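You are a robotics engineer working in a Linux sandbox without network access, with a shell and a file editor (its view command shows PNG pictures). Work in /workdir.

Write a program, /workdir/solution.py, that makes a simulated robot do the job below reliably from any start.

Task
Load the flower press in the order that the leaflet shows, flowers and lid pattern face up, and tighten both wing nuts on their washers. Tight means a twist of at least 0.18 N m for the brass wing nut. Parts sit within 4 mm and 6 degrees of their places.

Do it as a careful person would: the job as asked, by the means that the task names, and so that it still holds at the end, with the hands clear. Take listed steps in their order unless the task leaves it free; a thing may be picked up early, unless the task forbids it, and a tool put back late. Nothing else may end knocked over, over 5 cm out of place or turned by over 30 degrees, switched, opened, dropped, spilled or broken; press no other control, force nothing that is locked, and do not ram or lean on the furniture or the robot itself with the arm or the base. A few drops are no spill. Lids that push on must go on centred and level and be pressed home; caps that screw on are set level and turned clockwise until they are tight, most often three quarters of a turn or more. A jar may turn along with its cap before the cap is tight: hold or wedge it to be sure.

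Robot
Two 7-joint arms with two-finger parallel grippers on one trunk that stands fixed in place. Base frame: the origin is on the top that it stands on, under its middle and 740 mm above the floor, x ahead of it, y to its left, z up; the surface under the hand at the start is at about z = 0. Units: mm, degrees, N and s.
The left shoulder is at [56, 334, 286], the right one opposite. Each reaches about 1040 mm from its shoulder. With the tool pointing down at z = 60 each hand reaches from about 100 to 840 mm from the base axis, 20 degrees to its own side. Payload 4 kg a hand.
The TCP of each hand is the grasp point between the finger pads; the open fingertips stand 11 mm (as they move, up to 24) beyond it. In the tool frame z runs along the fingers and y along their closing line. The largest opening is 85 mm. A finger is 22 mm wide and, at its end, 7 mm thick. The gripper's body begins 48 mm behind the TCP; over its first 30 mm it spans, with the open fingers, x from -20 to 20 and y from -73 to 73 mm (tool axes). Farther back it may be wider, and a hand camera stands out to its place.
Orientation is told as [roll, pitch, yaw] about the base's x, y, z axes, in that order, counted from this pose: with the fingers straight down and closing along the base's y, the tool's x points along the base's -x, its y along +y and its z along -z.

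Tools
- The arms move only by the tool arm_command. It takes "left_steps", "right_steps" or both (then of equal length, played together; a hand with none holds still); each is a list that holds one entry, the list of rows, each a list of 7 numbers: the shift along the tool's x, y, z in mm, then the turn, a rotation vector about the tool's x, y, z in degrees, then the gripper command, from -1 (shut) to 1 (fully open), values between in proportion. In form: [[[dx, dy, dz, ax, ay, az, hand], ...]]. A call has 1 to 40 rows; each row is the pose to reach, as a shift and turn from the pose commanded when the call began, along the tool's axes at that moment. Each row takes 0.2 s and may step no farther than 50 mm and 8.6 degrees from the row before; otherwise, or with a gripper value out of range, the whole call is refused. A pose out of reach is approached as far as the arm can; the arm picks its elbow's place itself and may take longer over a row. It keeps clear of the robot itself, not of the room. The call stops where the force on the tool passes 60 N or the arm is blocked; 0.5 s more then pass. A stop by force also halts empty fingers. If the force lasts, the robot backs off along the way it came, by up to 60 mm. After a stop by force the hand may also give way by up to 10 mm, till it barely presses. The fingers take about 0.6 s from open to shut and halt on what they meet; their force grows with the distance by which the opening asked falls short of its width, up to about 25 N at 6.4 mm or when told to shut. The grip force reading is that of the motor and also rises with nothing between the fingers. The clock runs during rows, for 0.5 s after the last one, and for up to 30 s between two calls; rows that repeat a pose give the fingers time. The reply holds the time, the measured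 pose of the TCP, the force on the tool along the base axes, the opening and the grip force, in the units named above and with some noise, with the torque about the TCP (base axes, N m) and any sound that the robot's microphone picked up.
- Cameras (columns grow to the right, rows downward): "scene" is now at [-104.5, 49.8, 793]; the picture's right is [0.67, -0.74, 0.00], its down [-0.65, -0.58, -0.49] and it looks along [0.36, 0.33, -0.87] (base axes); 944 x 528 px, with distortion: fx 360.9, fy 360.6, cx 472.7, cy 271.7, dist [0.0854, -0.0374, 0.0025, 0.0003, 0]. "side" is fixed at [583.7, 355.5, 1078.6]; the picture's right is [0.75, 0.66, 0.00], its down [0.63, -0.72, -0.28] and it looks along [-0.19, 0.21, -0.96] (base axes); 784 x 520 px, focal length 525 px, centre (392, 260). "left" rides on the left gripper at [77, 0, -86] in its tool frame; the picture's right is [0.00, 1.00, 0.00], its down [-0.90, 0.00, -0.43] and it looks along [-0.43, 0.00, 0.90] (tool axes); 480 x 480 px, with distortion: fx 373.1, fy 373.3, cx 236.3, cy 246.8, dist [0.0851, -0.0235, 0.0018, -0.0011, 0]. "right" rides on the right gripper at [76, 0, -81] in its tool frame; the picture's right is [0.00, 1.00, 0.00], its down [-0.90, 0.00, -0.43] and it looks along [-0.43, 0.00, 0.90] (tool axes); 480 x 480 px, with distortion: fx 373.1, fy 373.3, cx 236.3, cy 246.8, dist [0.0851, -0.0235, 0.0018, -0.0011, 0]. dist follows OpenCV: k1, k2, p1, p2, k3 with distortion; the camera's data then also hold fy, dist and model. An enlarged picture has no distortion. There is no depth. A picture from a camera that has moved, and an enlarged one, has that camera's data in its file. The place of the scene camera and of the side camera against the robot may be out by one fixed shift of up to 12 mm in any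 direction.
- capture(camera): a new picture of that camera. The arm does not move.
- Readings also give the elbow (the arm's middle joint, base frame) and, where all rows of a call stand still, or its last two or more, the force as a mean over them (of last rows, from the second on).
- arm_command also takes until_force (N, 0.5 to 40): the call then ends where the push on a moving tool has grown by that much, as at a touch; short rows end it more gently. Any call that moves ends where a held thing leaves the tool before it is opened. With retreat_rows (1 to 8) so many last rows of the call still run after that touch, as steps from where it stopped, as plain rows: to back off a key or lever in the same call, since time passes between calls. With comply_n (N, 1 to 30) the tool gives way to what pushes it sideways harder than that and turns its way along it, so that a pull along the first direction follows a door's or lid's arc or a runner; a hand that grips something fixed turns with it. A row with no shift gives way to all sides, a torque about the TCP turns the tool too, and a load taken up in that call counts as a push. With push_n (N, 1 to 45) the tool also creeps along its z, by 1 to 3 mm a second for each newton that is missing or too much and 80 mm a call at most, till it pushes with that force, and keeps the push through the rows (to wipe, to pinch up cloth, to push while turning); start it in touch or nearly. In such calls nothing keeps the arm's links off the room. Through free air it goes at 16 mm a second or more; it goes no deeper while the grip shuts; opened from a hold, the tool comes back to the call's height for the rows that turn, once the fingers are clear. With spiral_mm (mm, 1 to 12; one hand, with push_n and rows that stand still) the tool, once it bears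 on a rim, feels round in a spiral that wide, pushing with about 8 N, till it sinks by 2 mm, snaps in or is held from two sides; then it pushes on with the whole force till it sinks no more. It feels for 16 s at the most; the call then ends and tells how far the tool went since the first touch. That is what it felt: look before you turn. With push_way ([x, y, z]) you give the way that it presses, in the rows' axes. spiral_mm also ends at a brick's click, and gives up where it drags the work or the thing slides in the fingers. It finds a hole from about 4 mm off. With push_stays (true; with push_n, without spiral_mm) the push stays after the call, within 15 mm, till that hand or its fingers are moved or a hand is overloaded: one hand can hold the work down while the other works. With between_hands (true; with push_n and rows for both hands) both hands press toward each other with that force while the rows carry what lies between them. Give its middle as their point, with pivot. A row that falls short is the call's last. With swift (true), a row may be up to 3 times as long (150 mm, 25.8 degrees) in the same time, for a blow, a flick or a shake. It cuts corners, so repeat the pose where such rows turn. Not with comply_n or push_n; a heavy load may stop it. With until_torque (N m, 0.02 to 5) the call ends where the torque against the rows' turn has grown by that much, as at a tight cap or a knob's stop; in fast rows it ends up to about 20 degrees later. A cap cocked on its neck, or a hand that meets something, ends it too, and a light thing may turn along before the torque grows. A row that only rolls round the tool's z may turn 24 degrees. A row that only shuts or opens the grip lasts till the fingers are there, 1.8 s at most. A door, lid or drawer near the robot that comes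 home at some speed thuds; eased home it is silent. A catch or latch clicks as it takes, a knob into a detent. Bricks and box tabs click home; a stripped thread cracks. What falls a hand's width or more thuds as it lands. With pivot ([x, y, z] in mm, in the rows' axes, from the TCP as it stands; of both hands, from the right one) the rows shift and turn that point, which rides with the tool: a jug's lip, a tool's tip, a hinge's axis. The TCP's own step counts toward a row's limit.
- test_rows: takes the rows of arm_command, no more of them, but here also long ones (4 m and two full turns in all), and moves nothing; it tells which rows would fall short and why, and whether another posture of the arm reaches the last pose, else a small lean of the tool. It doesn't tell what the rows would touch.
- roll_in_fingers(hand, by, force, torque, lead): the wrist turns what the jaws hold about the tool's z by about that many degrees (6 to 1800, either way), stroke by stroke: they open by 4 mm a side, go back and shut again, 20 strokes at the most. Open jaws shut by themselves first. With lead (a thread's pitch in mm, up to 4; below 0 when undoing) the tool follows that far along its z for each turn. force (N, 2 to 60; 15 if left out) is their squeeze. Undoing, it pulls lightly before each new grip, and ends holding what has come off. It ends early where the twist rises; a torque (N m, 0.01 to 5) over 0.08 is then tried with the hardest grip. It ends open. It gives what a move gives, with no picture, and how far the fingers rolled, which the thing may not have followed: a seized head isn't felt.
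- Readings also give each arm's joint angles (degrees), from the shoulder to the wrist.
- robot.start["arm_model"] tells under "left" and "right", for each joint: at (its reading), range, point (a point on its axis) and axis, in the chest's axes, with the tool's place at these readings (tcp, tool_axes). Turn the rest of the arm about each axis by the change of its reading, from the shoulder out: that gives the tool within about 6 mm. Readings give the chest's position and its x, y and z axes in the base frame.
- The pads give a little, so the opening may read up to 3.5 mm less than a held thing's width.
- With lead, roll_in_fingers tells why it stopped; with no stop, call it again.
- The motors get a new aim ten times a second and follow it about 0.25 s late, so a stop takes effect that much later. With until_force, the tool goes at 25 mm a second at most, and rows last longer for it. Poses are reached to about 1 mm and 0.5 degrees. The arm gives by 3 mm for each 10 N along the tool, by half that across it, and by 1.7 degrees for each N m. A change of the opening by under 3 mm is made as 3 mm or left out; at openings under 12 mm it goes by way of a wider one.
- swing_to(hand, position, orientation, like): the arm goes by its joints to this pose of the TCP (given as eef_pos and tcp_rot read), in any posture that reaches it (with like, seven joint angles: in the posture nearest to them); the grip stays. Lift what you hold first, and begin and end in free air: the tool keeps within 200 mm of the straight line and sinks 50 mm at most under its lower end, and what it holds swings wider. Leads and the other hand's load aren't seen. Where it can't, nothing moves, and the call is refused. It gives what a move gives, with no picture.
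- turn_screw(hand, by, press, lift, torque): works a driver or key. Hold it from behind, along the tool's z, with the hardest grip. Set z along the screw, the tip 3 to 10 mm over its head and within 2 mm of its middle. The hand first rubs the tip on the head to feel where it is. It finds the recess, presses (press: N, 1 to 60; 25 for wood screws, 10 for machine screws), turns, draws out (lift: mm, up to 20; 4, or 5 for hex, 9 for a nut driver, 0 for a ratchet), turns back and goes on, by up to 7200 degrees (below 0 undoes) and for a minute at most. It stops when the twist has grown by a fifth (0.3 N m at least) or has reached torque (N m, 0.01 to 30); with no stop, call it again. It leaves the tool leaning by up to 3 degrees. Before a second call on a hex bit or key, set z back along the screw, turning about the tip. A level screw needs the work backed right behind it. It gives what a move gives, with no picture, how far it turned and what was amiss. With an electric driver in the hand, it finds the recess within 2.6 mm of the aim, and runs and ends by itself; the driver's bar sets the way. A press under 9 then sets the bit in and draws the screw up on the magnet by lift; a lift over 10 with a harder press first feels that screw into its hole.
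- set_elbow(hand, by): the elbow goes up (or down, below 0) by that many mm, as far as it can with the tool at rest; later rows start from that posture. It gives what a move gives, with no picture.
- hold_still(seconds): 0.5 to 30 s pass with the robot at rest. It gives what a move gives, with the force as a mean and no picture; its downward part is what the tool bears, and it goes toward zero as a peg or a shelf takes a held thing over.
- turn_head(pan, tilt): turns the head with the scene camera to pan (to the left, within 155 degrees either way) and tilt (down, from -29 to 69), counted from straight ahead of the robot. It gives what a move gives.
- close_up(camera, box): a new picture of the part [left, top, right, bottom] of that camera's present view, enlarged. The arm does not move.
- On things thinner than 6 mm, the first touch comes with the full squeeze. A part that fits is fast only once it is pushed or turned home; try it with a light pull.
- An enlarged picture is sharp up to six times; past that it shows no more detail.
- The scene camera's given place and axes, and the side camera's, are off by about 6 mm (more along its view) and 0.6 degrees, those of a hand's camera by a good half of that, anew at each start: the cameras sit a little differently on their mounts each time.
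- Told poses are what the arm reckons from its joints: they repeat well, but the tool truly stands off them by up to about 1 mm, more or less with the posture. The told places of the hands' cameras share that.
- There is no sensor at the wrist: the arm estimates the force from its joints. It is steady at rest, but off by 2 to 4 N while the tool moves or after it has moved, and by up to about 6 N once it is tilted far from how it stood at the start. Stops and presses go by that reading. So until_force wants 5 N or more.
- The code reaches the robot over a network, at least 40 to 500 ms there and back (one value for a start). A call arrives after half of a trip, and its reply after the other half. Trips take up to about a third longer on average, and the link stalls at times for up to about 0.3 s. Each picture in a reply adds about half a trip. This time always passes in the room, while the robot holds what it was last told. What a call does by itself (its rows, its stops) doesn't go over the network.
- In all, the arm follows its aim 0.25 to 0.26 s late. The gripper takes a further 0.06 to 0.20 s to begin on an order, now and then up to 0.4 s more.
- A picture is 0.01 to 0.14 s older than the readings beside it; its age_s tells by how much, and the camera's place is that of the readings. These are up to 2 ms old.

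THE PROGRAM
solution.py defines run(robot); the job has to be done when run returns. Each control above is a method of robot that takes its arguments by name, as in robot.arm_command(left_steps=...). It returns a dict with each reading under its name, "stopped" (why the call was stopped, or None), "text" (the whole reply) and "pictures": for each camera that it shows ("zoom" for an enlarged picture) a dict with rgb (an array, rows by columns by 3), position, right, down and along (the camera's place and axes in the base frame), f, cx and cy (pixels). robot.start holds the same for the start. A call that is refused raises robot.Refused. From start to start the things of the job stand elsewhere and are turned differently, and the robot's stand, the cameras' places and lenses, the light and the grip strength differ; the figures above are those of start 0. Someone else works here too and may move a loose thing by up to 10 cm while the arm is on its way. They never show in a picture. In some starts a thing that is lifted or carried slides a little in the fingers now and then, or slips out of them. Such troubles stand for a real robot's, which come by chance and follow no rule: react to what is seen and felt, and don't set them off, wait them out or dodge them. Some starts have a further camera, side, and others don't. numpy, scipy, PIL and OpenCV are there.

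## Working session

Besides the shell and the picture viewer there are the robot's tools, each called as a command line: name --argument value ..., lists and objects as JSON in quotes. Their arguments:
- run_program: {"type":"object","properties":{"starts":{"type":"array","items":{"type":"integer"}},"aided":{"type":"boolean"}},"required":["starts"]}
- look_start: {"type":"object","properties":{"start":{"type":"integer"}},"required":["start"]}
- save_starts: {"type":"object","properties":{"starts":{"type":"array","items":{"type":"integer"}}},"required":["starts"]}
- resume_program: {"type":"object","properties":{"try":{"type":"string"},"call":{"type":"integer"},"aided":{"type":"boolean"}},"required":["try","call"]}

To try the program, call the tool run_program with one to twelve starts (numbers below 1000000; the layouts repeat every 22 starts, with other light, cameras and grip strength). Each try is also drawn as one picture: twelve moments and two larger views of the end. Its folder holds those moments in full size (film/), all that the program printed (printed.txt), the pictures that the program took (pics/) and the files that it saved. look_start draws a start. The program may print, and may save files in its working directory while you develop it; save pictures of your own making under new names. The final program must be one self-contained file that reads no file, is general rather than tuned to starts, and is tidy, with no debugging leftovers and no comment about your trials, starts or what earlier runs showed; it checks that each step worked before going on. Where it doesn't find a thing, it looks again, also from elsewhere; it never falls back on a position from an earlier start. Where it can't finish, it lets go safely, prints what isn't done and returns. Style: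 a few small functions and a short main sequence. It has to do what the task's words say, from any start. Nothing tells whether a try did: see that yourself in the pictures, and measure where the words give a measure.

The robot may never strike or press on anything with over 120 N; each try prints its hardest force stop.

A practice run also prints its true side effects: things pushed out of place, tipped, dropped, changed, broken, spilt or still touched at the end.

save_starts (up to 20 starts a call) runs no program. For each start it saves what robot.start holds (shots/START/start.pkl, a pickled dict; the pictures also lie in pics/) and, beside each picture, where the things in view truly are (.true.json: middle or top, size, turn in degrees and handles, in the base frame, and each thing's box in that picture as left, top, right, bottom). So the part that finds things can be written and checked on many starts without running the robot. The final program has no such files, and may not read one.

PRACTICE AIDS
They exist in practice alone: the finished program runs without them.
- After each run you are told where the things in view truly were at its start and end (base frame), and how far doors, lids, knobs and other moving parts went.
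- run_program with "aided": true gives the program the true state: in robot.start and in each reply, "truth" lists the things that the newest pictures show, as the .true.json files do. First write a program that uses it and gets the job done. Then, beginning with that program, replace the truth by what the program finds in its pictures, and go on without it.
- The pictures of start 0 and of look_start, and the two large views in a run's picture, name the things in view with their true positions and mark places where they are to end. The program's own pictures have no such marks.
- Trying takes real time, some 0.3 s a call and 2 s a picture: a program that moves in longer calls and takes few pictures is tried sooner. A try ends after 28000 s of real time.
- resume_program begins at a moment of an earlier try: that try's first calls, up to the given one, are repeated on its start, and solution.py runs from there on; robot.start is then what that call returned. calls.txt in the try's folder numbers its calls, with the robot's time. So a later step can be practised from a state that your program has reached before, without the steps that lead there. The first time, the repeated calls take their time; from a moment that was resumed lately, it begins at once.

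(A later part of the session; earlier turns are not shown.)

```bash
cd /workdir && cat src/a_core.py src/b_fit.py
```

```text
"""Load the flower press as its leaflet shows and tighten both wing nuts (mm, degrees, N)."""
import contextlib
from functools import partial

import cv2
import numpy as np
from numpy.linalg import norm
from scipy import ndimage, optimize
from scipy.spatial.transform import Rotation

UP = np.array([0.0, 0.0, 1.0])
DOWNWARD = np.diag([-1.0, 1.0, -1.0])
NOTHING = np.zeros((1, 3))
UPPER_ARM, FOREARM, WRIST, HEADROOM = 421.0, 314.0, 310.0, 78.0


class Trouble(Exception):
    """A step did not come out as it should."""


def expect(condition, complaint):
    if not condition:
        raise Trouble(complaint)


# Geometry

def turn(vector):
    return Rotation.from_rotvec(vector, degrees=True).as_matrix()


def turn_of(matrix):
    return Rotation.from_matrix(matrix).as_rotvec(degrees=True)


def spin(yaw):
    return turn(UP * yaw)


def wrap(angle, period=360.0):
    return (angle + period / 2) % period - period / 2


def bearing(vector):
    return np.degrees(np.arctan2(vector[1], vector[0]))


def attitude(yaw, lean=0.0, roll=0.0):
    """Tool axes; a positive lean swings the hand's camera over the top."""
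    return Rotation.from_euler('xyz', [roll, lean, yaw], degrees=True).as_matrix() @ DOWNWARD


def angles_of(axes):
    return Rotation.from_matrix(axes @ DOWNWARD).as_euler('xyz', degrees=True)[::-1]


def block(xs, ys, zs):
    return np.array([[x, y, z] for x in xs for y in ys for z in zs], float)


def ring(radius, centre=(0, 0, 0), count=24):
    angle = np.linspace(0, 2 * np.pi, count, endpoint=False)
    return np.stack([np.cos(angle), np.sin(angle), 0 * angle], -1) * radius + centre


class Pose:
    """A place with axes; for a fitted thing also the share of its edges that show and that the picture bears out."""

    def __init__(self, place, axes=np.eye(3), support=0.0, seen=0.0):
        self.place, self.axes, self.support, self.seen = np.array(place, float), axes, support, seen

    def __add__(self, shift):
        return Pose(self.place + shift, self.axes)

    def __matmul__(self, other):
        return Pose(self.at(other.place), self.axes @ other.axes)

    def inverse(self):
        return Pose(-self.place @ self.axes, self.axes.T)

    def at(self, points):
        return self.place + np.asarray(points, float) @ self.axes.T

    def turned(self, vector):
        return Pose(self.place, self.axes @ turn(vector))

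    def lifted_to(self, height):
        return Pose([*self.place[:2], height], self.axes)

    def gap_to(self, other):
        return norm((self.place - other.place)[:2])

    @property
    def yaw(self):
        return bearing(self.axes[:, 0])

    @property
    def tilt(self):
        return np.degrees(np.arccos(np.clip(self.axes[2, 2], -1, 1)))


def finger_length(gap):
    """How far the fingertips stand beyond the TCP at this opening."""
    return np.sqrt(57.15 ** 2 - (gap / 2 - 5.2) ** 2) - 32.5


def gripper_solids(gap, spare=0.0):
    """The fingers and their links as convex bodies in the tool frame."""
    tip, inner = finger_length(gap), gap / 2
    finger = np.vstack([block([-11 - spare, 11 + spare], [inner - spare, inner + 7 + spare], [tip + spare]),
                        block([-11 - spare, 11 + spare], [inner - spare, inner + 13 + spare], [tip - 38])])
    links = np.vstack([block([-19, 19], [inner + 4, inner + 33], [tip - 42]), block([-19, 19], [inner + 4, 62], [-55])])
    return [finger, finger * [1, -1, 1], links, links * [1, -1, 1]]


def gripper_points(width, opening):
    """Points all over the gripper as it closes from an opening to a width, in the tool frame."""
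    across = np.outer([-1, 1], [width / 2, opening / 2 + 8]).ravel()
    return np.vstack([block([-11, 0, 11], across, finger_length(width) - np.arange(0, 40, 12)),
                      block(np.linspace(-19, 19, 5), np.linspace(-1, 1, 15) * (opening / 2 + 34), [finger_length(opening) - 42]),
                      block([-20, 20], np.linspace(-70, 70, 9), [-50, -75]), block([-45, 45], [-40, 0, 40], [-85, -120, -160])])


# The robot

def camera_pose(picture):
    axes = np.array([picture[k] for k in ('right', 'down', 'along')]).T
    return Pose(picture['position'], Rotation.from_matrix(axes).as_matrix())


class View:
    """A hand camera's picture with its place in the base frame."""

    def __init__(self, picture, hand):
        self.rgb, self.gap = picture['rgb'], hand.gap
        self.tool = Pose(hand.now.place, camera_pose(picture).axes @ hand.camera.axes.T)
        self.told = self.tool @ hand.camera
        self.focal = np.array([picture['f'], picture.get('fy', picture['f'])])
        self.centre = np.array([picture['cx'], picture['cy']])
        self.dist = np.array(picture.get('dist', np.zeros(5)), float)
        self.correct(hand.mount)
        self.prepare()

    def prepare(self):
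        self.colour = self.rgb.astype(np.float32)
        self.clear = np.pad(np.full(np.subtract(self.rgb.shape[:2], 4), 255, np.uint8), 2)
        for solid in gripper_solids(self.gap, 1.2):
            self.hide(self.tool.at(solid))

    def correct(self, mount):
        """Apply the camera's shift and turn on its mount, given in tool axes."""
        self.eye = self.told.place + self.tool.axes @ mount[:3]
        self.axes = turn(self.tool.axes @ mount[3:]) @ self.told.axes

    def project(self, points):
        local = (points - self.eye) @ self.axes
        flat = np.clip(local[..., :2] / np.maximum(local[..., 2:], 1e-3), -1.2, 1.2)
        x, y, (k1, k2, p1, p2, k3) = flat[..., 0], flat[..., 1], self.dist
        r = x * x + y * y
        bend = np.stack([2 * p1 * x * y + p2 * (r + 2 * x * x), p1 * (r + 2 * y * y) + 2 * p2 * x * y], -1)
        return (flat * (1 + r * (k1 + r * (k2 + r * k3)))[..., None] + bend) * self.focal + self.centre

    def slid(self, points, height):
        """The points at this height that show at the same places of the picture."""
        return self.eye + (points - self.eye) * (height - self.eye[2]) / (points[..., 2:] - self.eye[2])

    def middle(self, height):
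        """The point at this height that shows in the middle of what the fingers leave of the picture."""
        return self.slid(self.eye + self.axes @ [0, -0.11, 1], height)

    def pixels(self, places, image=None):
        flat = places.reshape(-1, 2).astype(np.float32)
        padded = np.pad(flat, ((0, 1024 - len(flat) % 1024), (0, 0))).reshape(-1, 1024, 2)
        values = cv2.remap(self.colour if image is None else image, padded, None, cv2.INTER_LINEAR)
        values = values.reshape(padded.size // 2, -1)
        return values[:len(flat)].reshape(*places.shape[:-1], values.shape[1])

    def sees(self, places):
        return self.pixels(places, self.clear)[..., 0] > 250

    def hide(self, corners):
        """Leave out the part of the picture that this convex body covers."""
        cv2.fillConvexPoly(self.clear, cv2.convexHull(self.project(corners).astype(np.int32)), 0)

    def plan(self, pose, half, grain=1.0):
        """A patch of a pose's x-y plane as seen from above: its x and y, its colours and which of them show."""
        x, y = np.meshgrid(*(np.arange(-h, h + grain / 2, grain) for h in half))
        places = self.project(pose.at(np.stack([x, y, 0 * x], -1)))
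        return x, y, self.pixels(places), self.sees(places)


class Hand:
    """One arm with its gripper and camera."""

    def __init__(self, robot, side):
        self.robot, self.side, self.sign = robot, side, 1 if side == 'left' else -1
        self.shoulder = np.array(robot.start['arm_model'][side]['point'][1]) + robot.start['chest position']
        self.mount, self.burden = np.zeros(6), NOTHING
        self.note(robot.start)
        self.aim, self.aim_gap = self.now, min(self.gap, 85.0)
        self.camera = self.now.inverse() @ camera_pose(robot.start['pictures'][side])

    def note(self, reply):
        self.reply = reply
        self.now = Pose(reply[f'{self.side}_eef_pos'], attitude(*reply[f'{self.side}_tcp_rot'][::-1]))
        self.gap = reply[f'{self.side}_finger_gap']
        self.force = np.array(reply[f'{self.side}_wrist_force'])
        self.torque = np.array(reply[f'{self.side}_ft_torque'])
        self.joints = np.array(reply[f'{self.side}_joint angles'])

    def play(self, poses, **options):
        """Run through these poses, one a row; tell whether the arm was stopped on the way."""
        for first in range(0, len(poses), 40):
            part = poses[first:first + 40]
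            steps = [self.aim.inverse() @ pose for pose in part]
            rows = [np.r_[step.place, turn_of(step.axes), self.aim_gap / 42.5 - 1].tolist() for step in steps]
            self.note(self.robot.arm_command(**{f'{self.side}_steps': [rows]}, **options))
            self.aim = self.now if self.reply['stopped'] or 'out of reach' in self.reply['text'] else part[-1]
            if 'left the tool' in (self.reply['stopped'] or ''):
                self.burden = NOTHING
                raise Trouble('the part has slipped out of the fingers')
            if self.reply['stopped']:
                return True
        return False

    @staticmethod
    def path(start, goal, step=45.0, swing=None, arch=1):
        """Rows along a line, turning by the given yaw or else the short way round; an arch puts off the change of height."""
        begin, shift = angles_of(start.axes), goal.place - start.place
        change = wrap(angles_of(goal.axes) - begin)
        change[0] = change[0] if swing is None else swing
        count = int(max(norm(shift * [1, 1, arch]) / step, norm(change) / 8.0)) + 1
        return [Pose(start.place + shift * [k, k, k ** arch], attitude(*(begin + change * k))) for k in np.arange(1, count + 1) / count]

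    def move(self, goal, step=45.0, rest=1, **options):
        return self.play(self.path(self.aim, goal, step) + [goal] * rest, **options)

    def feel(self, goal, force=8.0):
        """Go gently to a pose; tell whether something was touched before it."""
        return self.move(goal, step=4.0, until_force=force)

    def trimmed(self, goal):
        """The aim that makes up for what the joints fell short by in the last move."""
        expect(norm(self.aim.place - self.now.place) < 4 and 'out of reach' not in self.reply['text'], 'the arm does not get there')
        return self.aim @ self.now.inverse() @ goal

    def sink(self, goal):
        """Come straight down to a pose exactly."""
        self.move(goal + UP * 9, step=10.0)
        for height in (4, 0):
            self.move(self.trimmed(goal + UP * height), rest=2)

    def grip(self, gap):
        self.aim_gap = float(np.clip(gap, 0, 85))
        self.play([self.aim])

    def limbs(self, pose):
        """The wrist, and the highest place that the elbow can take, with the tool at this pose."""
        wrist = pose.at([0, 0, -WRIST])
        line = wrist - self.shoulder
        span = norm(line)
        along = np.clip((UPPER_ARM ** 2 + span ** 2 - FOREARM ** 2) / (2 * span), -UPPER_ARM, UPPER_ARM)
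        above = UP - line * line[2] / span ** 2
        return wrist, self.shoulder + line / span * along + above / norm(above) * np.sqrt(UPPER_ARM ** 2 - along ** 2)

    def wrist_angles(self, pose):
        """The wrist's bend, and its twist from the middle of its range."""
        wrist, elbow = self.limbs(pose)
        x, y, z = (wrist - elbow) @ pose.axes
        return np.degrees(np.arctan2(np.hypot(x, y), z)), np.degrees(np.arctan2(y, x))

    def ease(self, pose):
        """How far the arm stays from its limits at this pose, roughly in degrees."""
        span, (bend, twist) = norm(self.limbs(pose)[0] - self.shoulder), self.wrist_angles(pose)
        return min((span - 245) / 2, (730 - span) / 2, 117 - bend, bend - 8, 175 - abs(twist))

    def easiest(self, poses, enough=20.0):
        """The first of these poses that the arm takes with ease, or else the least strained one."""
        return max(poses, key=lambda pose: min(self.ease(pose), enough))

    def crossing(self, start, goal):
        """Rows between two high poses that turn the way round that the wrist allows and strain the arm least."""
        sweep = wrap(bearing(self.limbs(goal)[0] - self.shoulder) - bearing(self.limbs(start)[0] - self.shoulder))
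        twist = wrap(self.wrist_angles(goal)[1] + 180 * (self.joints[5] < 0))
        wanted = twist + self.sign * self.joints[6] + sweep
        yaws = angles_of(start.axes)[0], angles_of(goal.axes)[0]
        swing = wanted + wrap(yaws[1] - yaws[0] - wanted)
        early, late = Pose(start.place, goal.axes), Pose(goal.place, start.axes)
        first, last = Pose(start.place, attitude(yaws[0])), Pose(goal.place, attitude(yaws[1]))
        arches = (3, 2, 1) if start.place[2] > goal.place[2] + 100 else (1,)
        ways = [self.path(start, goal, swing=swing, arch=arch) for arch in arches]
        ways += [self.path(start, first) + self.path(first, last, swing=swing, arch=arches[0]) + self.path(last, goal),
                 self.path(start, late, arch=arches[0]) + self.path(late, goal, swing=swing),
                 self.path(start, early, swing=swing) + self.path(early, goal, arch=arches[0])]
        eases = [min(12.0, *(self.ease(pose) for pose in way)) for way in ways]
        return next(way for way, ease in zip(ways, eases) if ease >= max(eases) - 2)

    def clear(self, pose, height=0.0):
        """The pose raised to this height, and so far that the fingers and their load pass over all the work."""
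        return pose.lifted_to(max(pose.place[2], height, HEADROOM + 35, HEADROOM - (self.burden @ pose.axes[2]).min()))

    def travel(self, goal, height=0.0):
        """Rise, cross over and come down at the pose."""
        self.unfold(goal)
        start, over = self.clear(self.aim, height), self.clear(goal, height)
        rows = self.path(self.aim, start) if start.place[2] > self.aim.place[2] else []
        expect(not self.play(rows + self.crossing(start, over) + [over] * 2), 'the arm was stopped on its way')
        self.unfold(goal)
        sag = self.limbs(self.aim)[1][2] - self.reply[f'{self.side}_elbow'][2]
        if sag > 25:
            self.note(self.robot.set_elbow(hand=self.side, by=float(sag)))
        miss = self.now.place - self.aim.place
        self.aim = self.now if norm(miss) > 2 else self.aim + 0.3 * miss
        if norm(self.aim.place - goal.place) > 1.5:
            expect(not self.move(goal, rest=2), 'the arm was stopped on its way')

    def unfold(self, goal):
        """If the shoulder or the wrist is bent backwards and the hand is empty, swing into the plain posture high over a pose."""
        if not self.burden.any() and (self.joints[5] < 0 or self.joints[1] < 0 and abs(self.joints[2]) > 60):
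            say(self, 'unfold')
            high = goal.lifted_to(max(goal.place[2], 300))
            self.move(self.aim.lifted_to(high.place[2]))
            like = [-self.sign * bearing(high.place - self.shoulder), 25, 0, 65, 0, 90, -self.sign * self.wrist_angles(high)[1]]
            with contextlib.suppress(self.robot.Refused):
                self.note(self.robot.swing_to(hand=self.side, position=high.place.tolist(), like=np.array(like).tolist(),
                                              orientation=angles_of(high.axes)[::-1].tolist()))
                self.aim = self.now

    def stance(self, point, axes, distance, pixel=(240, 170)):
        """The pose with these axes from which the point shows at this pixel from this far."""
        ray = self.camera.axes @ np.append((np.array(pixel) - 240) / 373, 1)
        return Pose(point - axes @ (self.camera.place + self.mount[:3] + distance * ray / norm(ray)), axes)

    def look(self):
        return View(self.robot.capture(camera=self.side)['pictures'][self.side], self)

    def enlarge(self, view, point, half):
        """A closer picture of what lies within this distance of a point of the present view."""
        size = np.clip(half * view.focal[0] / norm(point - view.eye), 40, 200)
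        middle = np.clip(view.project(point), size, len(view.rgb) - size)
        box = np.round([*(middle - size), *(middle + size)]).astype(int).tolist()
        return View(self.robot.close_up(camera=self.side, box=box)['pictures']['zoom'], self)


# Fitting shapes to pictures

class Shape:
    """What draws a thing's edges in a picture: closed lines, and the outlines of convex solids."""

    def __init__(self, lines=(), solids=(), pitch=1.0):
        self.lines, self.solids, self.pitch = list(lines), list(solids), pitch

    def edges(self, view, pose):
        """Points on the edges in the thing's own frame, and the edges' normals in the picture."""
        drawn = [view.project(pose.at(solid)).astype(np.float32) for solid in self.solids]
        orders = [cv2.convexHull(flat, returnPoints=False)[:, 0] for flat in drawn]
        points, normals = [], []
        lines = [line for line in self.lines if not orders or line[0, 2] < pose.inverse().at(view.eye)[2]]
        for k, loop in enumerate([solid[order] for solid, order in zip(self.solids, orders)] + lines):
            loop = np.vstack([loop, loop[:1]])
            way = np.append(0, np.cumsum(norm(np.diff(loop, axis=0), axis=1)))
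            marks = np.arange(self.pitch / 2, way[-1] - 0.05, self.pitch)
            here, ahead = (np.stack([np.interp(marks + d, way, c) for c in loop.T], -1) for d in (0, 0.05))
            flat = view.project(pose.at(here))
            along = view.project(pose.at(ahead)) - flat
            keep = norm(along, axis=1) > 0.3 * np.percentile(norm(along, axis=1), 90) + 1e-9
            for j, order in enumerate(orders):
                if j != k < len(orders):
                    keep &= np.array([cv2.pointPolygonTest(drawn[j][order], tuple(p), False) < 0 for p in flat], bool)
            points.append(here[keep])
            normals.append(along[keep, ::-1] * [1, -1] / norm(along[keep], axis=1)[:, None])
        return np.vstack(points), np.vstack(normals)


def nearest_edges(view, flat, normals, reach):
    """How far along each normal the best colour edge lies (pixels), how strong it is, and whether it shows."""
    steps = np.arange(-np.ceil(reach) - 3, np.ceil(reach) + 3.1, 0.5)
    lines = flat[:, None] + normals[:, None] * steps[:, None]
    beside = normals[:, None, ::-1] * [1, -1]
    colours = sum(view.pixels(lines + beside * k) for k in (-1, 0, 1)) / 3
    slope = norm(ndimage.gaussian_filter1d(colours, 1.6, axis=1, order=1), axis=2) * 2
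    peaks = (slope >= np.roll(slope, 1, 1)) & (slope >= np.roll(slope, -1, 1)) & (np.abs(steps) <= reach)
    best = np.clip(np.argmax(peaks * np.sqrt(slope) * (1 - 0.5 * (steps / (reach + 1)) ** 2), axis=1), 1, len(steps) - 2)
    low, top, high = (slope[np.arange(len(flat)), best + k] for k in (-1, 0, 1))
    shift = steps[best] + 0.25 * np.clip((high - low) / np.maximum(2 * top - low - high, 1e-6), -1, 1)
    return shift, top * peaks.any(1), view.sees(lines[:, [3, len(steps) // 2, -4]]).all(1)


def refine(views, shape, pose, freedom, reach=4.0, tolerance=0.35):
    """Fit a pose to the pictures' edges; freedom is the spread of its three shifts and three turns in its own axes."""
    freedom = np.array(freedom, float)
    free = np.flatnonzero(freedom)

    def moved(values):
        change = np.zeros(6)
        change[free] = values * freedom[free]
        return pose @ Pose(change[:3], turn(change[3:]))

    def misfit(values):
        now = moved(values)
        return np.concatenate([((view.project(now.at(points)) - goal) * normals).sum(1)
                               for view, points, goal, normals in matches] + [values])

    values = np.zeros(len(free))
    for span in (reach, reach, reach / 2, reach / 4, 0, 0):
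        now, matches, hits, total = moved(values), [], [], 1
        for view in views:
            scale = view.focal[0] / norm(now.place - view.eye)
            points, normals = shape.edges(view, now)
            flat = view.project(now.at(points))
            shift, strength, shows = nearest_edges(view, flat, normals, max(span * scale, 2 * tolerance * scale, 2.0))
            good, unit = shows & (strength > 2.5), max(max(tolerance, span / 3) * scale, 0.7)
            matches.append((view, points[good], (flat + normals * shift[:, None])[good], normals[good] / unit))
            hits.append((good & (np.abs(shift) < unit))[shows])
            total += len(points)
        values = optimize.least_squares(misfit, values, loss='cauchy', f_scale=0.6, max_nfev=8).x
    hits, result = np.concatenate(hits), moved(values)
    result.support, result.seen = hits.sum() / max(len(hits), 8), len(hits) / total
    return result


def seek(view, shape, poses, radius, grain):
    """Where the picture's edges match the shape in one of these poses, shifted level by up to a radius; the best first."""
    centre = poses[0].place
    size = int(max(norm(part, axis=1).max() for part in shape.lines + shape.solids) * 1.3 / grain) + 2
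    x, y, colours, shows = view.plan(Pose(centre), [(round(radius / grain) + size) * grain] * 2, grain)
    smooth = cv2.GaussianBlur(np.sqrt(colours), (0, 0), 0.8)
    slopes = (cv2.Sobel(smooth, cv2.CV_32F, 1, 0) + 1j * cv2.Sobel(smooth, cv2.CV_32F, 0, 1)) / 8
    field = (slopes ** 2).sum(2) / ((np.abs(slopes) ** 2).sum(2) + 0.012) * ndimage.binary_erosion(shows, iterations=2)
    stretch = view.project(centre + np.eye(3)[:2]) - view.project(centre)
    scores = []
    for pose in poses:
        points, normals = shape.edges(view, pose)
        cells = (view.slid(pose.at(points), centre[2]) - centre)[:, :2] / grain
        kernel = np.zeros((2 * size + 1, 2 * size + 1), complex)
        np.add.at(kernel, tuple(np.clip(cells.round().astype(int) + size, 0, 2 * size).T[::-1]),
                  np.exp(2j * np.angle(normals @ stretch.T @ [1, 1j])) / len(points))
        scores.append(cv2.filter2D(field.real, -1, kernel.real) + cv2.filter2D(field.imag, -1, kernel.imag))
    best, which = np.max(scores, 0) * (np.hypot(x, y) <= radius), np.argmax(scores, 0)
    peaks = sorted(map(tuple, np.argwhere((best == ndimage.maximum_filter(best, size // 2 + 1)) & (best > 0.15))), key=lambda at: -best[at])
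    return [Pose(poses[which[at]].place + [x[at], y[at], 0], poses[which[at]].axes, best[at]) for at in peaks[:12]]


def locate(view, shape, poses, radius, grain, freedom, count=2):
    """Search round these poses and fit the best matches; the support is zero where there is none."""
    fits = [refine([view], shape, pose, freedom, 5 * grain, grain) for pose in seek(view, shape, poses, radius, grain)[:count]]
    return max(fits + [Pose(poses[0].place, poses[0].axes)], key=lambda pose: pose.support * min(pose.seen + 0.4, 1))
```

```bash
cd /workdir && cat src/c_boards.py src/d_bench.py
```

```text
# The base and the layers

def rounded(length, width, radius=4.0):
    """The outline of a board's top face."""
    arc = ring(radius, count=12)
    signs = [(1, 1), (-1, 1), (-1, -1), (1, -1)]
    return np.vstack([arc[np.arange(3 * k, 3 * k + 4) % 12] + [x * (length / 2 - radius), y * (width / 2 - radius), 0]
                      for k, (x, y) in enumerate(signs)])


LENGTH, WIDTH, HOLE, RACK, BASE, BOLT_TOP = 176.0, 54.0, 73.0, 12.0, 16.0, 65.0
THICKNESS = {'card': 4.4, 'daisy': 3.0, 'fern': 3.0, 'viola': 3.0, 'lid': 10.0}
LEAFLET_ORDER = ['card', 'daisy', 'card', 'fern', 'card', 'viola', 'card', 'lid']
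ENDS = [('first', -1), ('second', 1)]
BOARD = Shape([rounded(LENGTH, WIDTH)], pitch=2.0)
LAYER = Shape([rounded(LENGTH, WIDTH), ring(4, (HOLE, 0, 0)), ring(4, (-HOLE, 0, 0))], pitch=1.0)
FLOWER = ring(1, count=36) * np.tile([10.4, 10.2, 9.6, 8.7, 9.6, 10.2], 6)[:, None]
LID = Shape([rounded(LENGTH, WIDTH), rounded(105, 34.4, 7)] + [FLOWER + [x, 0, 0] for x in (-27.5, 0, 27.5)], pitch=2.0)


def bolt(height):
    """What stands out of a bolt, down to this far under its flat tip."""
    return Shape([ring(2)], [np.vstack([ring(3, UP * -height), ring(3, UP * -1), ring(2)])], pitch=0.3)


BOLT_END = bolt(3)


def find_rectangles(view, height, length=LENGTH, width=WIDTH, grain=2.0):
    """Level rectangles of this size in the picture, the best first."""
    centre = view.middle(height)
    half = min(0.95 * norm(centre - view.eye), 440)
    _, _, colours, shows = view.plan(Pose(centre), (half, half), grain / 2)
    size = (len(shows) // 2, len(shows) // 2)
    colours = cv2.resize(np.sqrt(colours), size, interpolation=cv2.INTER_AREA)
    shows = cv2.erode(cv2.resize(shows.astype(np.float32), size), np.ones((3, 3)))
    slopes = [cv2.Sobel(colours, cv2.CV_32F, *order) / 8 for order in ((1, 0), (0, 1))]
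    long, short = round(length / grain / 2), round(width / grain / 2)
    best, best_yaw = np.zeros(size, np.float32), np.zeros(size, np.float32)
    for yaw in np.arange(0, 180, 2.5):
        cos, sin = np.float32(np.cos(np.radians(yaw))), np.float32(np.sin(np.radians(yaw)))
        along, across = (norm(slopes[0] * a + slopes[1] * b, axis=2) for a, b in ((cos, sin), (-sin, cos)))
        twist = cv2.getRotationMatrix2D((size[0] / 2, size[0] / 2), yaw, 1)
        sides = []
        for edge, window, offset, axis in ((across - 2 * along, (2 * long - 4, 1), short, 0),
                                           (along - 2 * across, (1, 2 * short - 4), long, 1)):
            edge = cv2.warpAffine(np.clip(edge / 0.25, 0, 1) * shows, twist, size)
            edge = cv2.blur(edge, window, borderType=cv2.BORDER_CONSTANT)
            sides += [np.roll(edge, offset, axis), np.roll(edge, -offset, axis)]
        score = np.sqrt(sides[0] * sides[1] + 1e-6) * (0.2 + 0.4 * (sides[2] + sides[3]))
        score = cv2.warpAffine(score, twist, size, flags=cv2.WARP_INVERSE_MAP | cv2.INTER_LINEAR)
        best_yaw[score > best] = yaw
        best = np.maximum(best, score)
    peaks = np.argwhere((best == ndimage.maximum_filter(best, int(40 / grain))) & (best > 0.3))
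    peaks = sorted(peaks, key=lambda peak: -best[tuple(peak)])[:14]
    return [Pose(centre + [(col + 0.25) * grain - half, (row + 0.25) * grain - half, 0], spin(best_yaw[row, col]))
            for row, col in peaks]


def kind_of(view, pose):
    """Which layer lies at this pose, told by its colour and its picture."""
    x, y, colours, shows = view.plan(pose, (86, 24))
    logs = np.log(colours + 8)
    border, middle = shows & ((np.abs(y) > 21) | (np.abs(x) > 80)), shows & (np.abs(x) < 50) & (np.abs(y) < 12)
    if middle.sum() < 1500 or border.sum() < 300:
        return None
    ground = np.median(logs[border], axis=0)
    red, green, blue = (logs[middle] - ground).T
    if np.percentile(blue - green, 80) > 0.25:
        return 'viola'
    if ground[2] - ground[0] > -0.33 and np.percentile(green - (red + blue) / 2, 80) > 0.12:
        return 'fern'
    if ground[2] - ground[0] > -0.33:
        return 'daisy' if np.percentile(red - blue, 80) > 0.06 else None
    return 'lid' if np.median([darkness(view, pose, along, 6, 13.5) for along in (-27, 0, 27)]) > 0.2 else 'card'


def darkness(view, pose, along, inner, outer):
    """How much darker a board is on a small circle than on a larger one round it, in each colour."""
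    rings = [np.log(view.pixels(view.project(pose.at(ring(radius, (along, 0, 0))))) + 8) for radius in (outer, inner)]
    return np.median(rings[0], axis=0) - np.median(rings[1], axis=0)


def has_holes(view, pose):
    """Whether both holes show dark, as they do where no bolt fills them."""
    return min(darkness(view, pose, along, 1.5, 8).mean() for along in (-HOLE, HOLE)) > 0.4


def boards_in(view, height):
    """The boards that lie at about this height in a picture."""
    rough = [refine([view], BOARD, pose, (6, 6, 6, 0, 0, 4), 5, 1.2) for pose in find_rectangles(view, height)]
    fitted = [refine([view], BOARD, pose, (2, 2, 3, 2, 2, 1), 3, 0.8) for pose in rough if pose.support > 0.6]
    return [pose for pose in fitted if pose.support > 0.86 and pose.seen > 0.8 and pose.tilt < 20 and -3 < pose.place[2] < BOLT_TOP]


def leaning_boards(view, point):
    """The boards that lie round a point in a picture, level or leaning on something."""
    boards = []
    for height, roll in ((18, 30), (50, 12)):
        tilts = [(0, 0, 0), (roll, 0, 0), (-roll, 0, 0), (0, 16, 0), (0, -16, 0)]
        for first in range(0, 180, 30):
            poses = [Pose([*point[:2], height], spin(yaw) @ turn(tilt)) for yaw in range(first, first + 30, 5) for tilt in tilts]
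            boards += seek(view, BOARD, poses, 140, 2.5)[:3]
    boards = sorted(boards, key=lambda pose: -pose.support)[:16]
    boards = [refine([view], BOARD, pose, (8, 8, 15, 15, 10, 5), 7, 1.5) for pose in boards]
    boards = [refine([view], BOARD, pose, (3, 3, 6, 6, 6, 2), 3, 0.8) for pose in boards if pose.support > 0.55]
    boards = [pose for pose in boards if pose.support > 0.72 and pose.seen > 0.8 and -4 < pose.place[2] < BOLT_TOP + 20]
    return [pose for pose in boards if min(norm(darkness(view, pose, along, 2, 7)) for along in (-HOLE, HOLE)) > 0.2]


def bolt_tip(hand, view, guess, radius=6.0):
    """The flat tip of a bolt near this pose, found in an enlarged picture."""
    close = hand.enlarge(view, guess.place, radius + 10)
    tip = locate(close, BOLT_END, [guess], radius, 0.15, (0.5, 0.5, 0, 0, 0, 0))
    if tip.support < 0.7:
        save(close, 'tipbad', guess=(guess.place, guess.axes))
    return tip


def bolts_in(hand, view, guess):
    """The press as its two bolts show it, their known spacing giving the height; None if they are not there."""
    tips = [bolt_tip(hand, view, guess @ Pose([x, 0, BOLT_TOP])) for x in (-HOLE, HOLE)]
    line = tips[1].place - tips[0].place
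    middle = view.eye + (tips[0].place + line / 2 - view.eye) * 2 * HOLE / norm(line)
    press = Pose(middle - UP * BOLT_TOP, spin(bearing(line)))
    log('bolts', ps(press), [round(tip.support, 2) for tip in tips], round(norm(line), 2))
    return press if min(tip.support for tip in tips) > 0.6 and abs(norm(line) - 2 * HOLE) < 5 else None


# Keeping track of the work

class Bench:
    """What is known of the work, and the looks that keep it up to date."""

    def __init__(self, hand):
        self.hand, self.press, self.top, self.bolts_bare = hand, None, BASE, True
        self.layers, self.stacks, self.misses = [], [], []
        self.open_side, self.posts = np.zeros(3), {end: (9, BOLT_TOP + 2) for _, end in ENDS}
        self.held, self.load, self.way_back, self.left_at = None, None, None, None

    def bolt(self, end, height=BOLT_TOP):
        return self.press @ Pose([end * HOLE, 0, height])

    def clearance(self, points):
        """How far the nearest of these points stays beside the press."""
        return norm(np.maximum(np.abs(self.press.inverse().at(points))[..., :2] - [LENGTH / 2, WIDTH / 2], 0), axis=-1).min()

    def intrusion(self, points):
        """How deep the worst of these points goes into the table, the press or what stands on it."""
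        x, y, _ = self.press.inverse().at(points).T
        heights = self.top * (np.abs(x) < LENGTH / 2 + 2) * (np.abs(y) < WIDTH / 2 + 2)
        for end, (radius, height) in self.posts.items():
            heights[np.hypot(x - end * HOLE, y) < radius] = height
        return (heights - points[:, 2]).max()

    def missed_with(self, grip):
        """Whether this grip has failed before."""
        return any(grip.gap_to(miss) < 15 and abs(grip.axes[:, 1] @ miss.axes[:, 1]) > 0.8 for miss in self.misses)

    def merit(self, pose):
        """How well a pose suits the arm and keeps wrist and camera off the leaflet, which stands behind the washers."""
        overhang = -np.array([[0, 0, -WRIST], self.hand.camera.place]) @ pose.axes.T @ self.open_side
        return min(self.hand.ease(pose), 12) - max(overhang.max() - 20, 0) / 12

    def look(self):
        view = self.hand.look()
        if self.held:
            view.hide((view.tool @ self.held).at(self.load))
        return view

    def look_at(self, point, distance, not_from=None):
        """Look down at a point with as little turning of the hand as the arm's reach allows, but not from near this eye."""
        hand, yaw = self.hand, angles_of(self.hand.aim.axes)[0]
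        turns = sorted(((k, lean) for k in range(-180, 180, 20) for lean in (10, 0, 22, -12, 35)),
                       key=lambda turn: abs(turn[0]) + 5 * abs(turn[1] - 8))
        stances = [hand.stance(point, attitude(yaw + k, lean), distance) for k, lean in turns]
        if not_from is not None:
            old_eye = point + (not_from - point) * distance / norm(not_from - point)
            stances = [pose for pose in stances if norm(pose.at(hand.camera.place) - old_eye) > distance / 4]
        stance = hand.easiest(stances)
        hand.travel(stance, stance.place[2])
        return self.look()

    def take_in(self, view):
        """Note the loose layers that a picture shows, and the boards that may be the press."""
        for pose in boards_in(view, BASE) + (boards_in(view, self.top) if self.top > BASE + 10 else []):
            self.layers = [(kind, known) for kind, known in self.layers if known.gap_to(pose) > 25]
            shaft = bolt(BOLT_TOP - self.top)
            shafts = np.mean([refine([view], shaft, pose @ Pose([x, 0, BOLT_TOP - self.top]), (1, 1, 0, 0, 0, 0), 1.5, 0.7).support
                              for x in (-HOLE, HOLE)])
            holed = has_holes(view, pose)
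            log('  board', kind_of(view, pose), ps(pose), round(shafts, 2), holed)
            if holed and not (self.press and self.press.gap_to(pose) < 4):
                self.layers.append((kind_of(view, pose), pose))
            if abs(pose.place[2] - self.top) < 15 and (shafts > (0.65 if holed else 0.4) or not self.bolts_bare):
                self.stacks.append(Pose([*pose.place[:2], 0], spin(pose.yaw), shafts))

    def survey(self, found, near=None):
        """Look over the arm's side of the table, first round a likely place, until the thing is found."""
        expect(not self.held, 'the press is not where it was')
        hand = self.hand
        spots = [hand.shoulder * [1, 1, 0] + spin(hand.sign * angle) @ [radius, 0, 15]
                 for angle, radius in ((25, 520), (55, 300), (-5, 520), (45, 680), (80, 450), (15, 720), (20, 280))]
        for spot, distance in ([] if near is None else [(near, 420)]) + [(spot, 480) for spot in spots]:
            result = found(self.look_at(spot, distance))
            if result:
                return result
        raise Trouble('not all that is needed can be seen')

    def press_in(self, view, guess):
        """The press near this pose, by its bolts while they are bare and then by its lid; None if it is not there."""
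        if not self.bolts_bare:
            poses = [guess @ Pose(UP * self.top, spin(yaw)) for yaw in range(-14, 15, 2)]
            lid = locate(view, LID, poses, 30, 1.0, (2, 2, 0, 0, 0, 2))
            log('top', ps(lid))
            return lid + UP * -self.top if lid.support > 0.75 else None
        press, board = self.hand.mount.any() and bolts_in(self.hand, view, guess), Pose(UP)
        if press:
            return press
        for shift in ((0, 0, 0), (0, 12, 0), (0, -12, 0), (14, 0, 0), (-14, 0, 0)):
            if board.support < 0.88:
                fit = refine([view], BOARD, guess @ Pose(shift + UP * self.top), (8, 8, 6, 0, 0, 3), 10, 0.8)
                board = max(board, fit, key=lambda pose: pose.support)
        log('top', ps(board))
        guess = board.lifted_to(board.place[2] - BASE if self.top == BASE else 0)
        return bolts_in(self.hand, view, guess) if board.support > 0.6 else None

    def measure_press(self, guess):
        """Look at the press past both sides of the fingers; tell the picture if it is there."""
        hand, back = self.hand, Pose([-30, 0, -80])
        yaw = 90 * np.sign(wrap(angles_of(hand.aim.axes)[0] - guess.yaw) + 1e-6)
        hand.travel(hand.clear(hand.easiest(guess @ Pose(UP * BOLT_TOP, attitude(yaw + flip)) @ back for flip in (0, 180))))
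        view = self.look()
        press = self.press_in(view, guess)
        if not press:
            return None
        turned_round = self.press and abs(wrap(press.yaw - self.press.yaw)) > 90
        self.press = press.turned(UP * 180) if turned_round else press
        self.layers = [(kind, known) for kind, known in self.layers if known.gap_to(press) > 4]
        return view

    def find_press(self):
        """Measure the press where it was, or search for it; tell the last picture of it."""
        def found(view):
            self.stacks = []
            self.take_in(view)
            guesses = sorted(self.stacks, key=lambda pose: -pose.support)
            return next(filter(None, map(self.measure_press, guesses)), None)

        return self.press and self.measure_press(self.press) or self.survey(found, self.press and self.press.place)

    def calibrate(self):
        """Find how the camera sits on its mount by looking at the bolts from several sides."""
        self.find_press()
        hand, views, goals = self.hand, [], []
        stances = [self.press @ Pose(UP * BOLT_TOP, attitude(yaw, lean)) @ Pose([0, 0, -back]) for yaw, lean, back in
                   ((0, 0, 50), (0, -15, 130), (90, 20, 110), (180, 0, 50), (180, 15, 130), (270, -10, 110))]
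        ends = block([-HOLE, HOLE], [0], [BOLT_TOP])
        for stance in sorted((pose for pose in stances if hand.ease(pose) > 0), key=lambda pose: hand.wrist_angles(pose)[1]):
            hand.travel(stance)
            view = hand.look()
            press = self.press_in(view, self.press)
            if press:
                views.append(view)
                goals.append(view.project(press.at(ends)))
        expect(len(views) > 3, 'the press is not where it was')

        def misfit(values):
            points = Pose([*values[6:8], 0], spin(values[8])).at(ends)
            for view in views:
                view.correct(values[:6])
            errors = [(view.project(points) - goal).ravel() * 2 for view, goal in zip(views, goals)]
            return np.concatenate(errors + [values[:6] / [3, 3, 3, 0.5, 0.5, 0.5]])

        fit = optimize.least_squares(misfit, [*hand.mount, *self.press.place[:2], self.press.yaw], loss='soft_l1')
        log('mount', fit.x, 'misfit', np.abs(fit.fun).mean(), np.abs(fit.fun).max(), len(views))
        expect(np.abs(fit.fun).max() < 6, 'the press has moved between the looks')
        hand.mount, self.press = fit.x[:6], Pose([*fit.x[6:8], 0], spin(fit.x[8]))

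    def pinch(self, thing, corners, grip, width, slack, lifted=None, gaps=(0,)):
        """Close the open fingers on a thing and lift it a little; they may bear on something this far above the grip."""
        hand = self.hand
        tips = grip.at(block([-11, 11], [-width / 2, width / 2], [finger_length(width)]))
        grip = grip + UP * np.clip(self.intrusion(tips) - 1.8, 0, 6)
        self.misses.append(grip)
        expect(not hand.move(grip @ Pose([0, 0, -22]), until_force=15), 'the hand met something on its way to the part')
        if hand.feel(hand.trimmed(grip)):
            say(hand, 'touched')
            expect(hand.now.place[2] - grip.place[2] < slack, 'the fingers met something beside the part')
            hand.move(hand.aim + UP * (finger_length(width) - finger_length(hand.gap)) / 5)
        say(hand, 'at grip')
        for gap in gaps:
            hand.grip(gap)
        say(hand, 'gripped')
        self.held, self.load, self.way_back = hand.now.inverse() @ thing, corners, hand.aim + UP
        hand.burden = self.held.at(corners)
        expect(self.holds(), 'the fingers closed on nothing')
        hand.move(lifted @ self.held.inverse() if lifted else hand.aim + UP * 14, step=7)
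        expect(self.holds(), 'the part has slipped out of the fingers')
        self.misses.pop()

    def holds(self):
        return self.hand.burden.any() and self.hand.gap > self.hand.aim_gap + 2

    def measure_held(self, view, shape, freedom, grain):
        """Find how the held thing sits in the fingers, allowing for a slide or a swing about their closing line."""
        expect(self.holds(), 'the part has slipped out of the fingers')
        pads, best = Pose([0, 0, finger_length(self.hand.gap) - 4]), Pose(UP)
        for slide, pitch in ((slide, pitch) for slide in (0, 1, -1) for pitch in (0, 7, -7, 15, -15, 25, -25)):
            guess = view.tool @ pads @ Pose([slide * 20 * grain, 0, 0], turn([0, pitch, 0])) @ pads.inverse() @ self.held
            pose = refine([view], shape, guess, freedom, 16 * grain, 1.5 * grain)
            pose = refine([view], shape, pose, np.array(freedom) / 2, 4 * grain, grain)
            best = max(best, pose, key=lambda fit: fit.support * (fit.seen > 0.2))
            if best.support > 0.85:
                break
        log('held', ps(self.held.inverse() @ view.tool.inverse() @ best)[:-11], round(best.support, 2), round(best.seen, 2), self.hand.gap, slide, pitch)
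        if best.support <= 0.85:
            save(view, 'heldbad', guess=_pl(view.tool @ self.held))
        expect(best.support > 0.7, 'the part sits badly in the fingers')
        self.held = view.tool.inverse() @ best

    def release(self, gap):
        self.hand.grip(gap)
        self.hand.burden = NOTHING
        if self.held:
            self.held, self.left_at = None, (self.hand.now @ self.held).place

    def recover(self):
        """Put back what the fingers hold, rise clear of the work, and then look for the press anew."""
        hand, laden = self.hand, self.holds()
        with contextlib.suppress(Trouble):
            if laden:
                hand.travel(self.way_back + UP * 30)
                hand.feel(self.way_back)
        self.release(hand.gap + 12 if hand.aim_gap < 20 else hand.aim_gap)
        hand.move(hand.aim.lifted_to(max(hand.aim.place[2], 140)))
        if laden:
            self.find_press()
```

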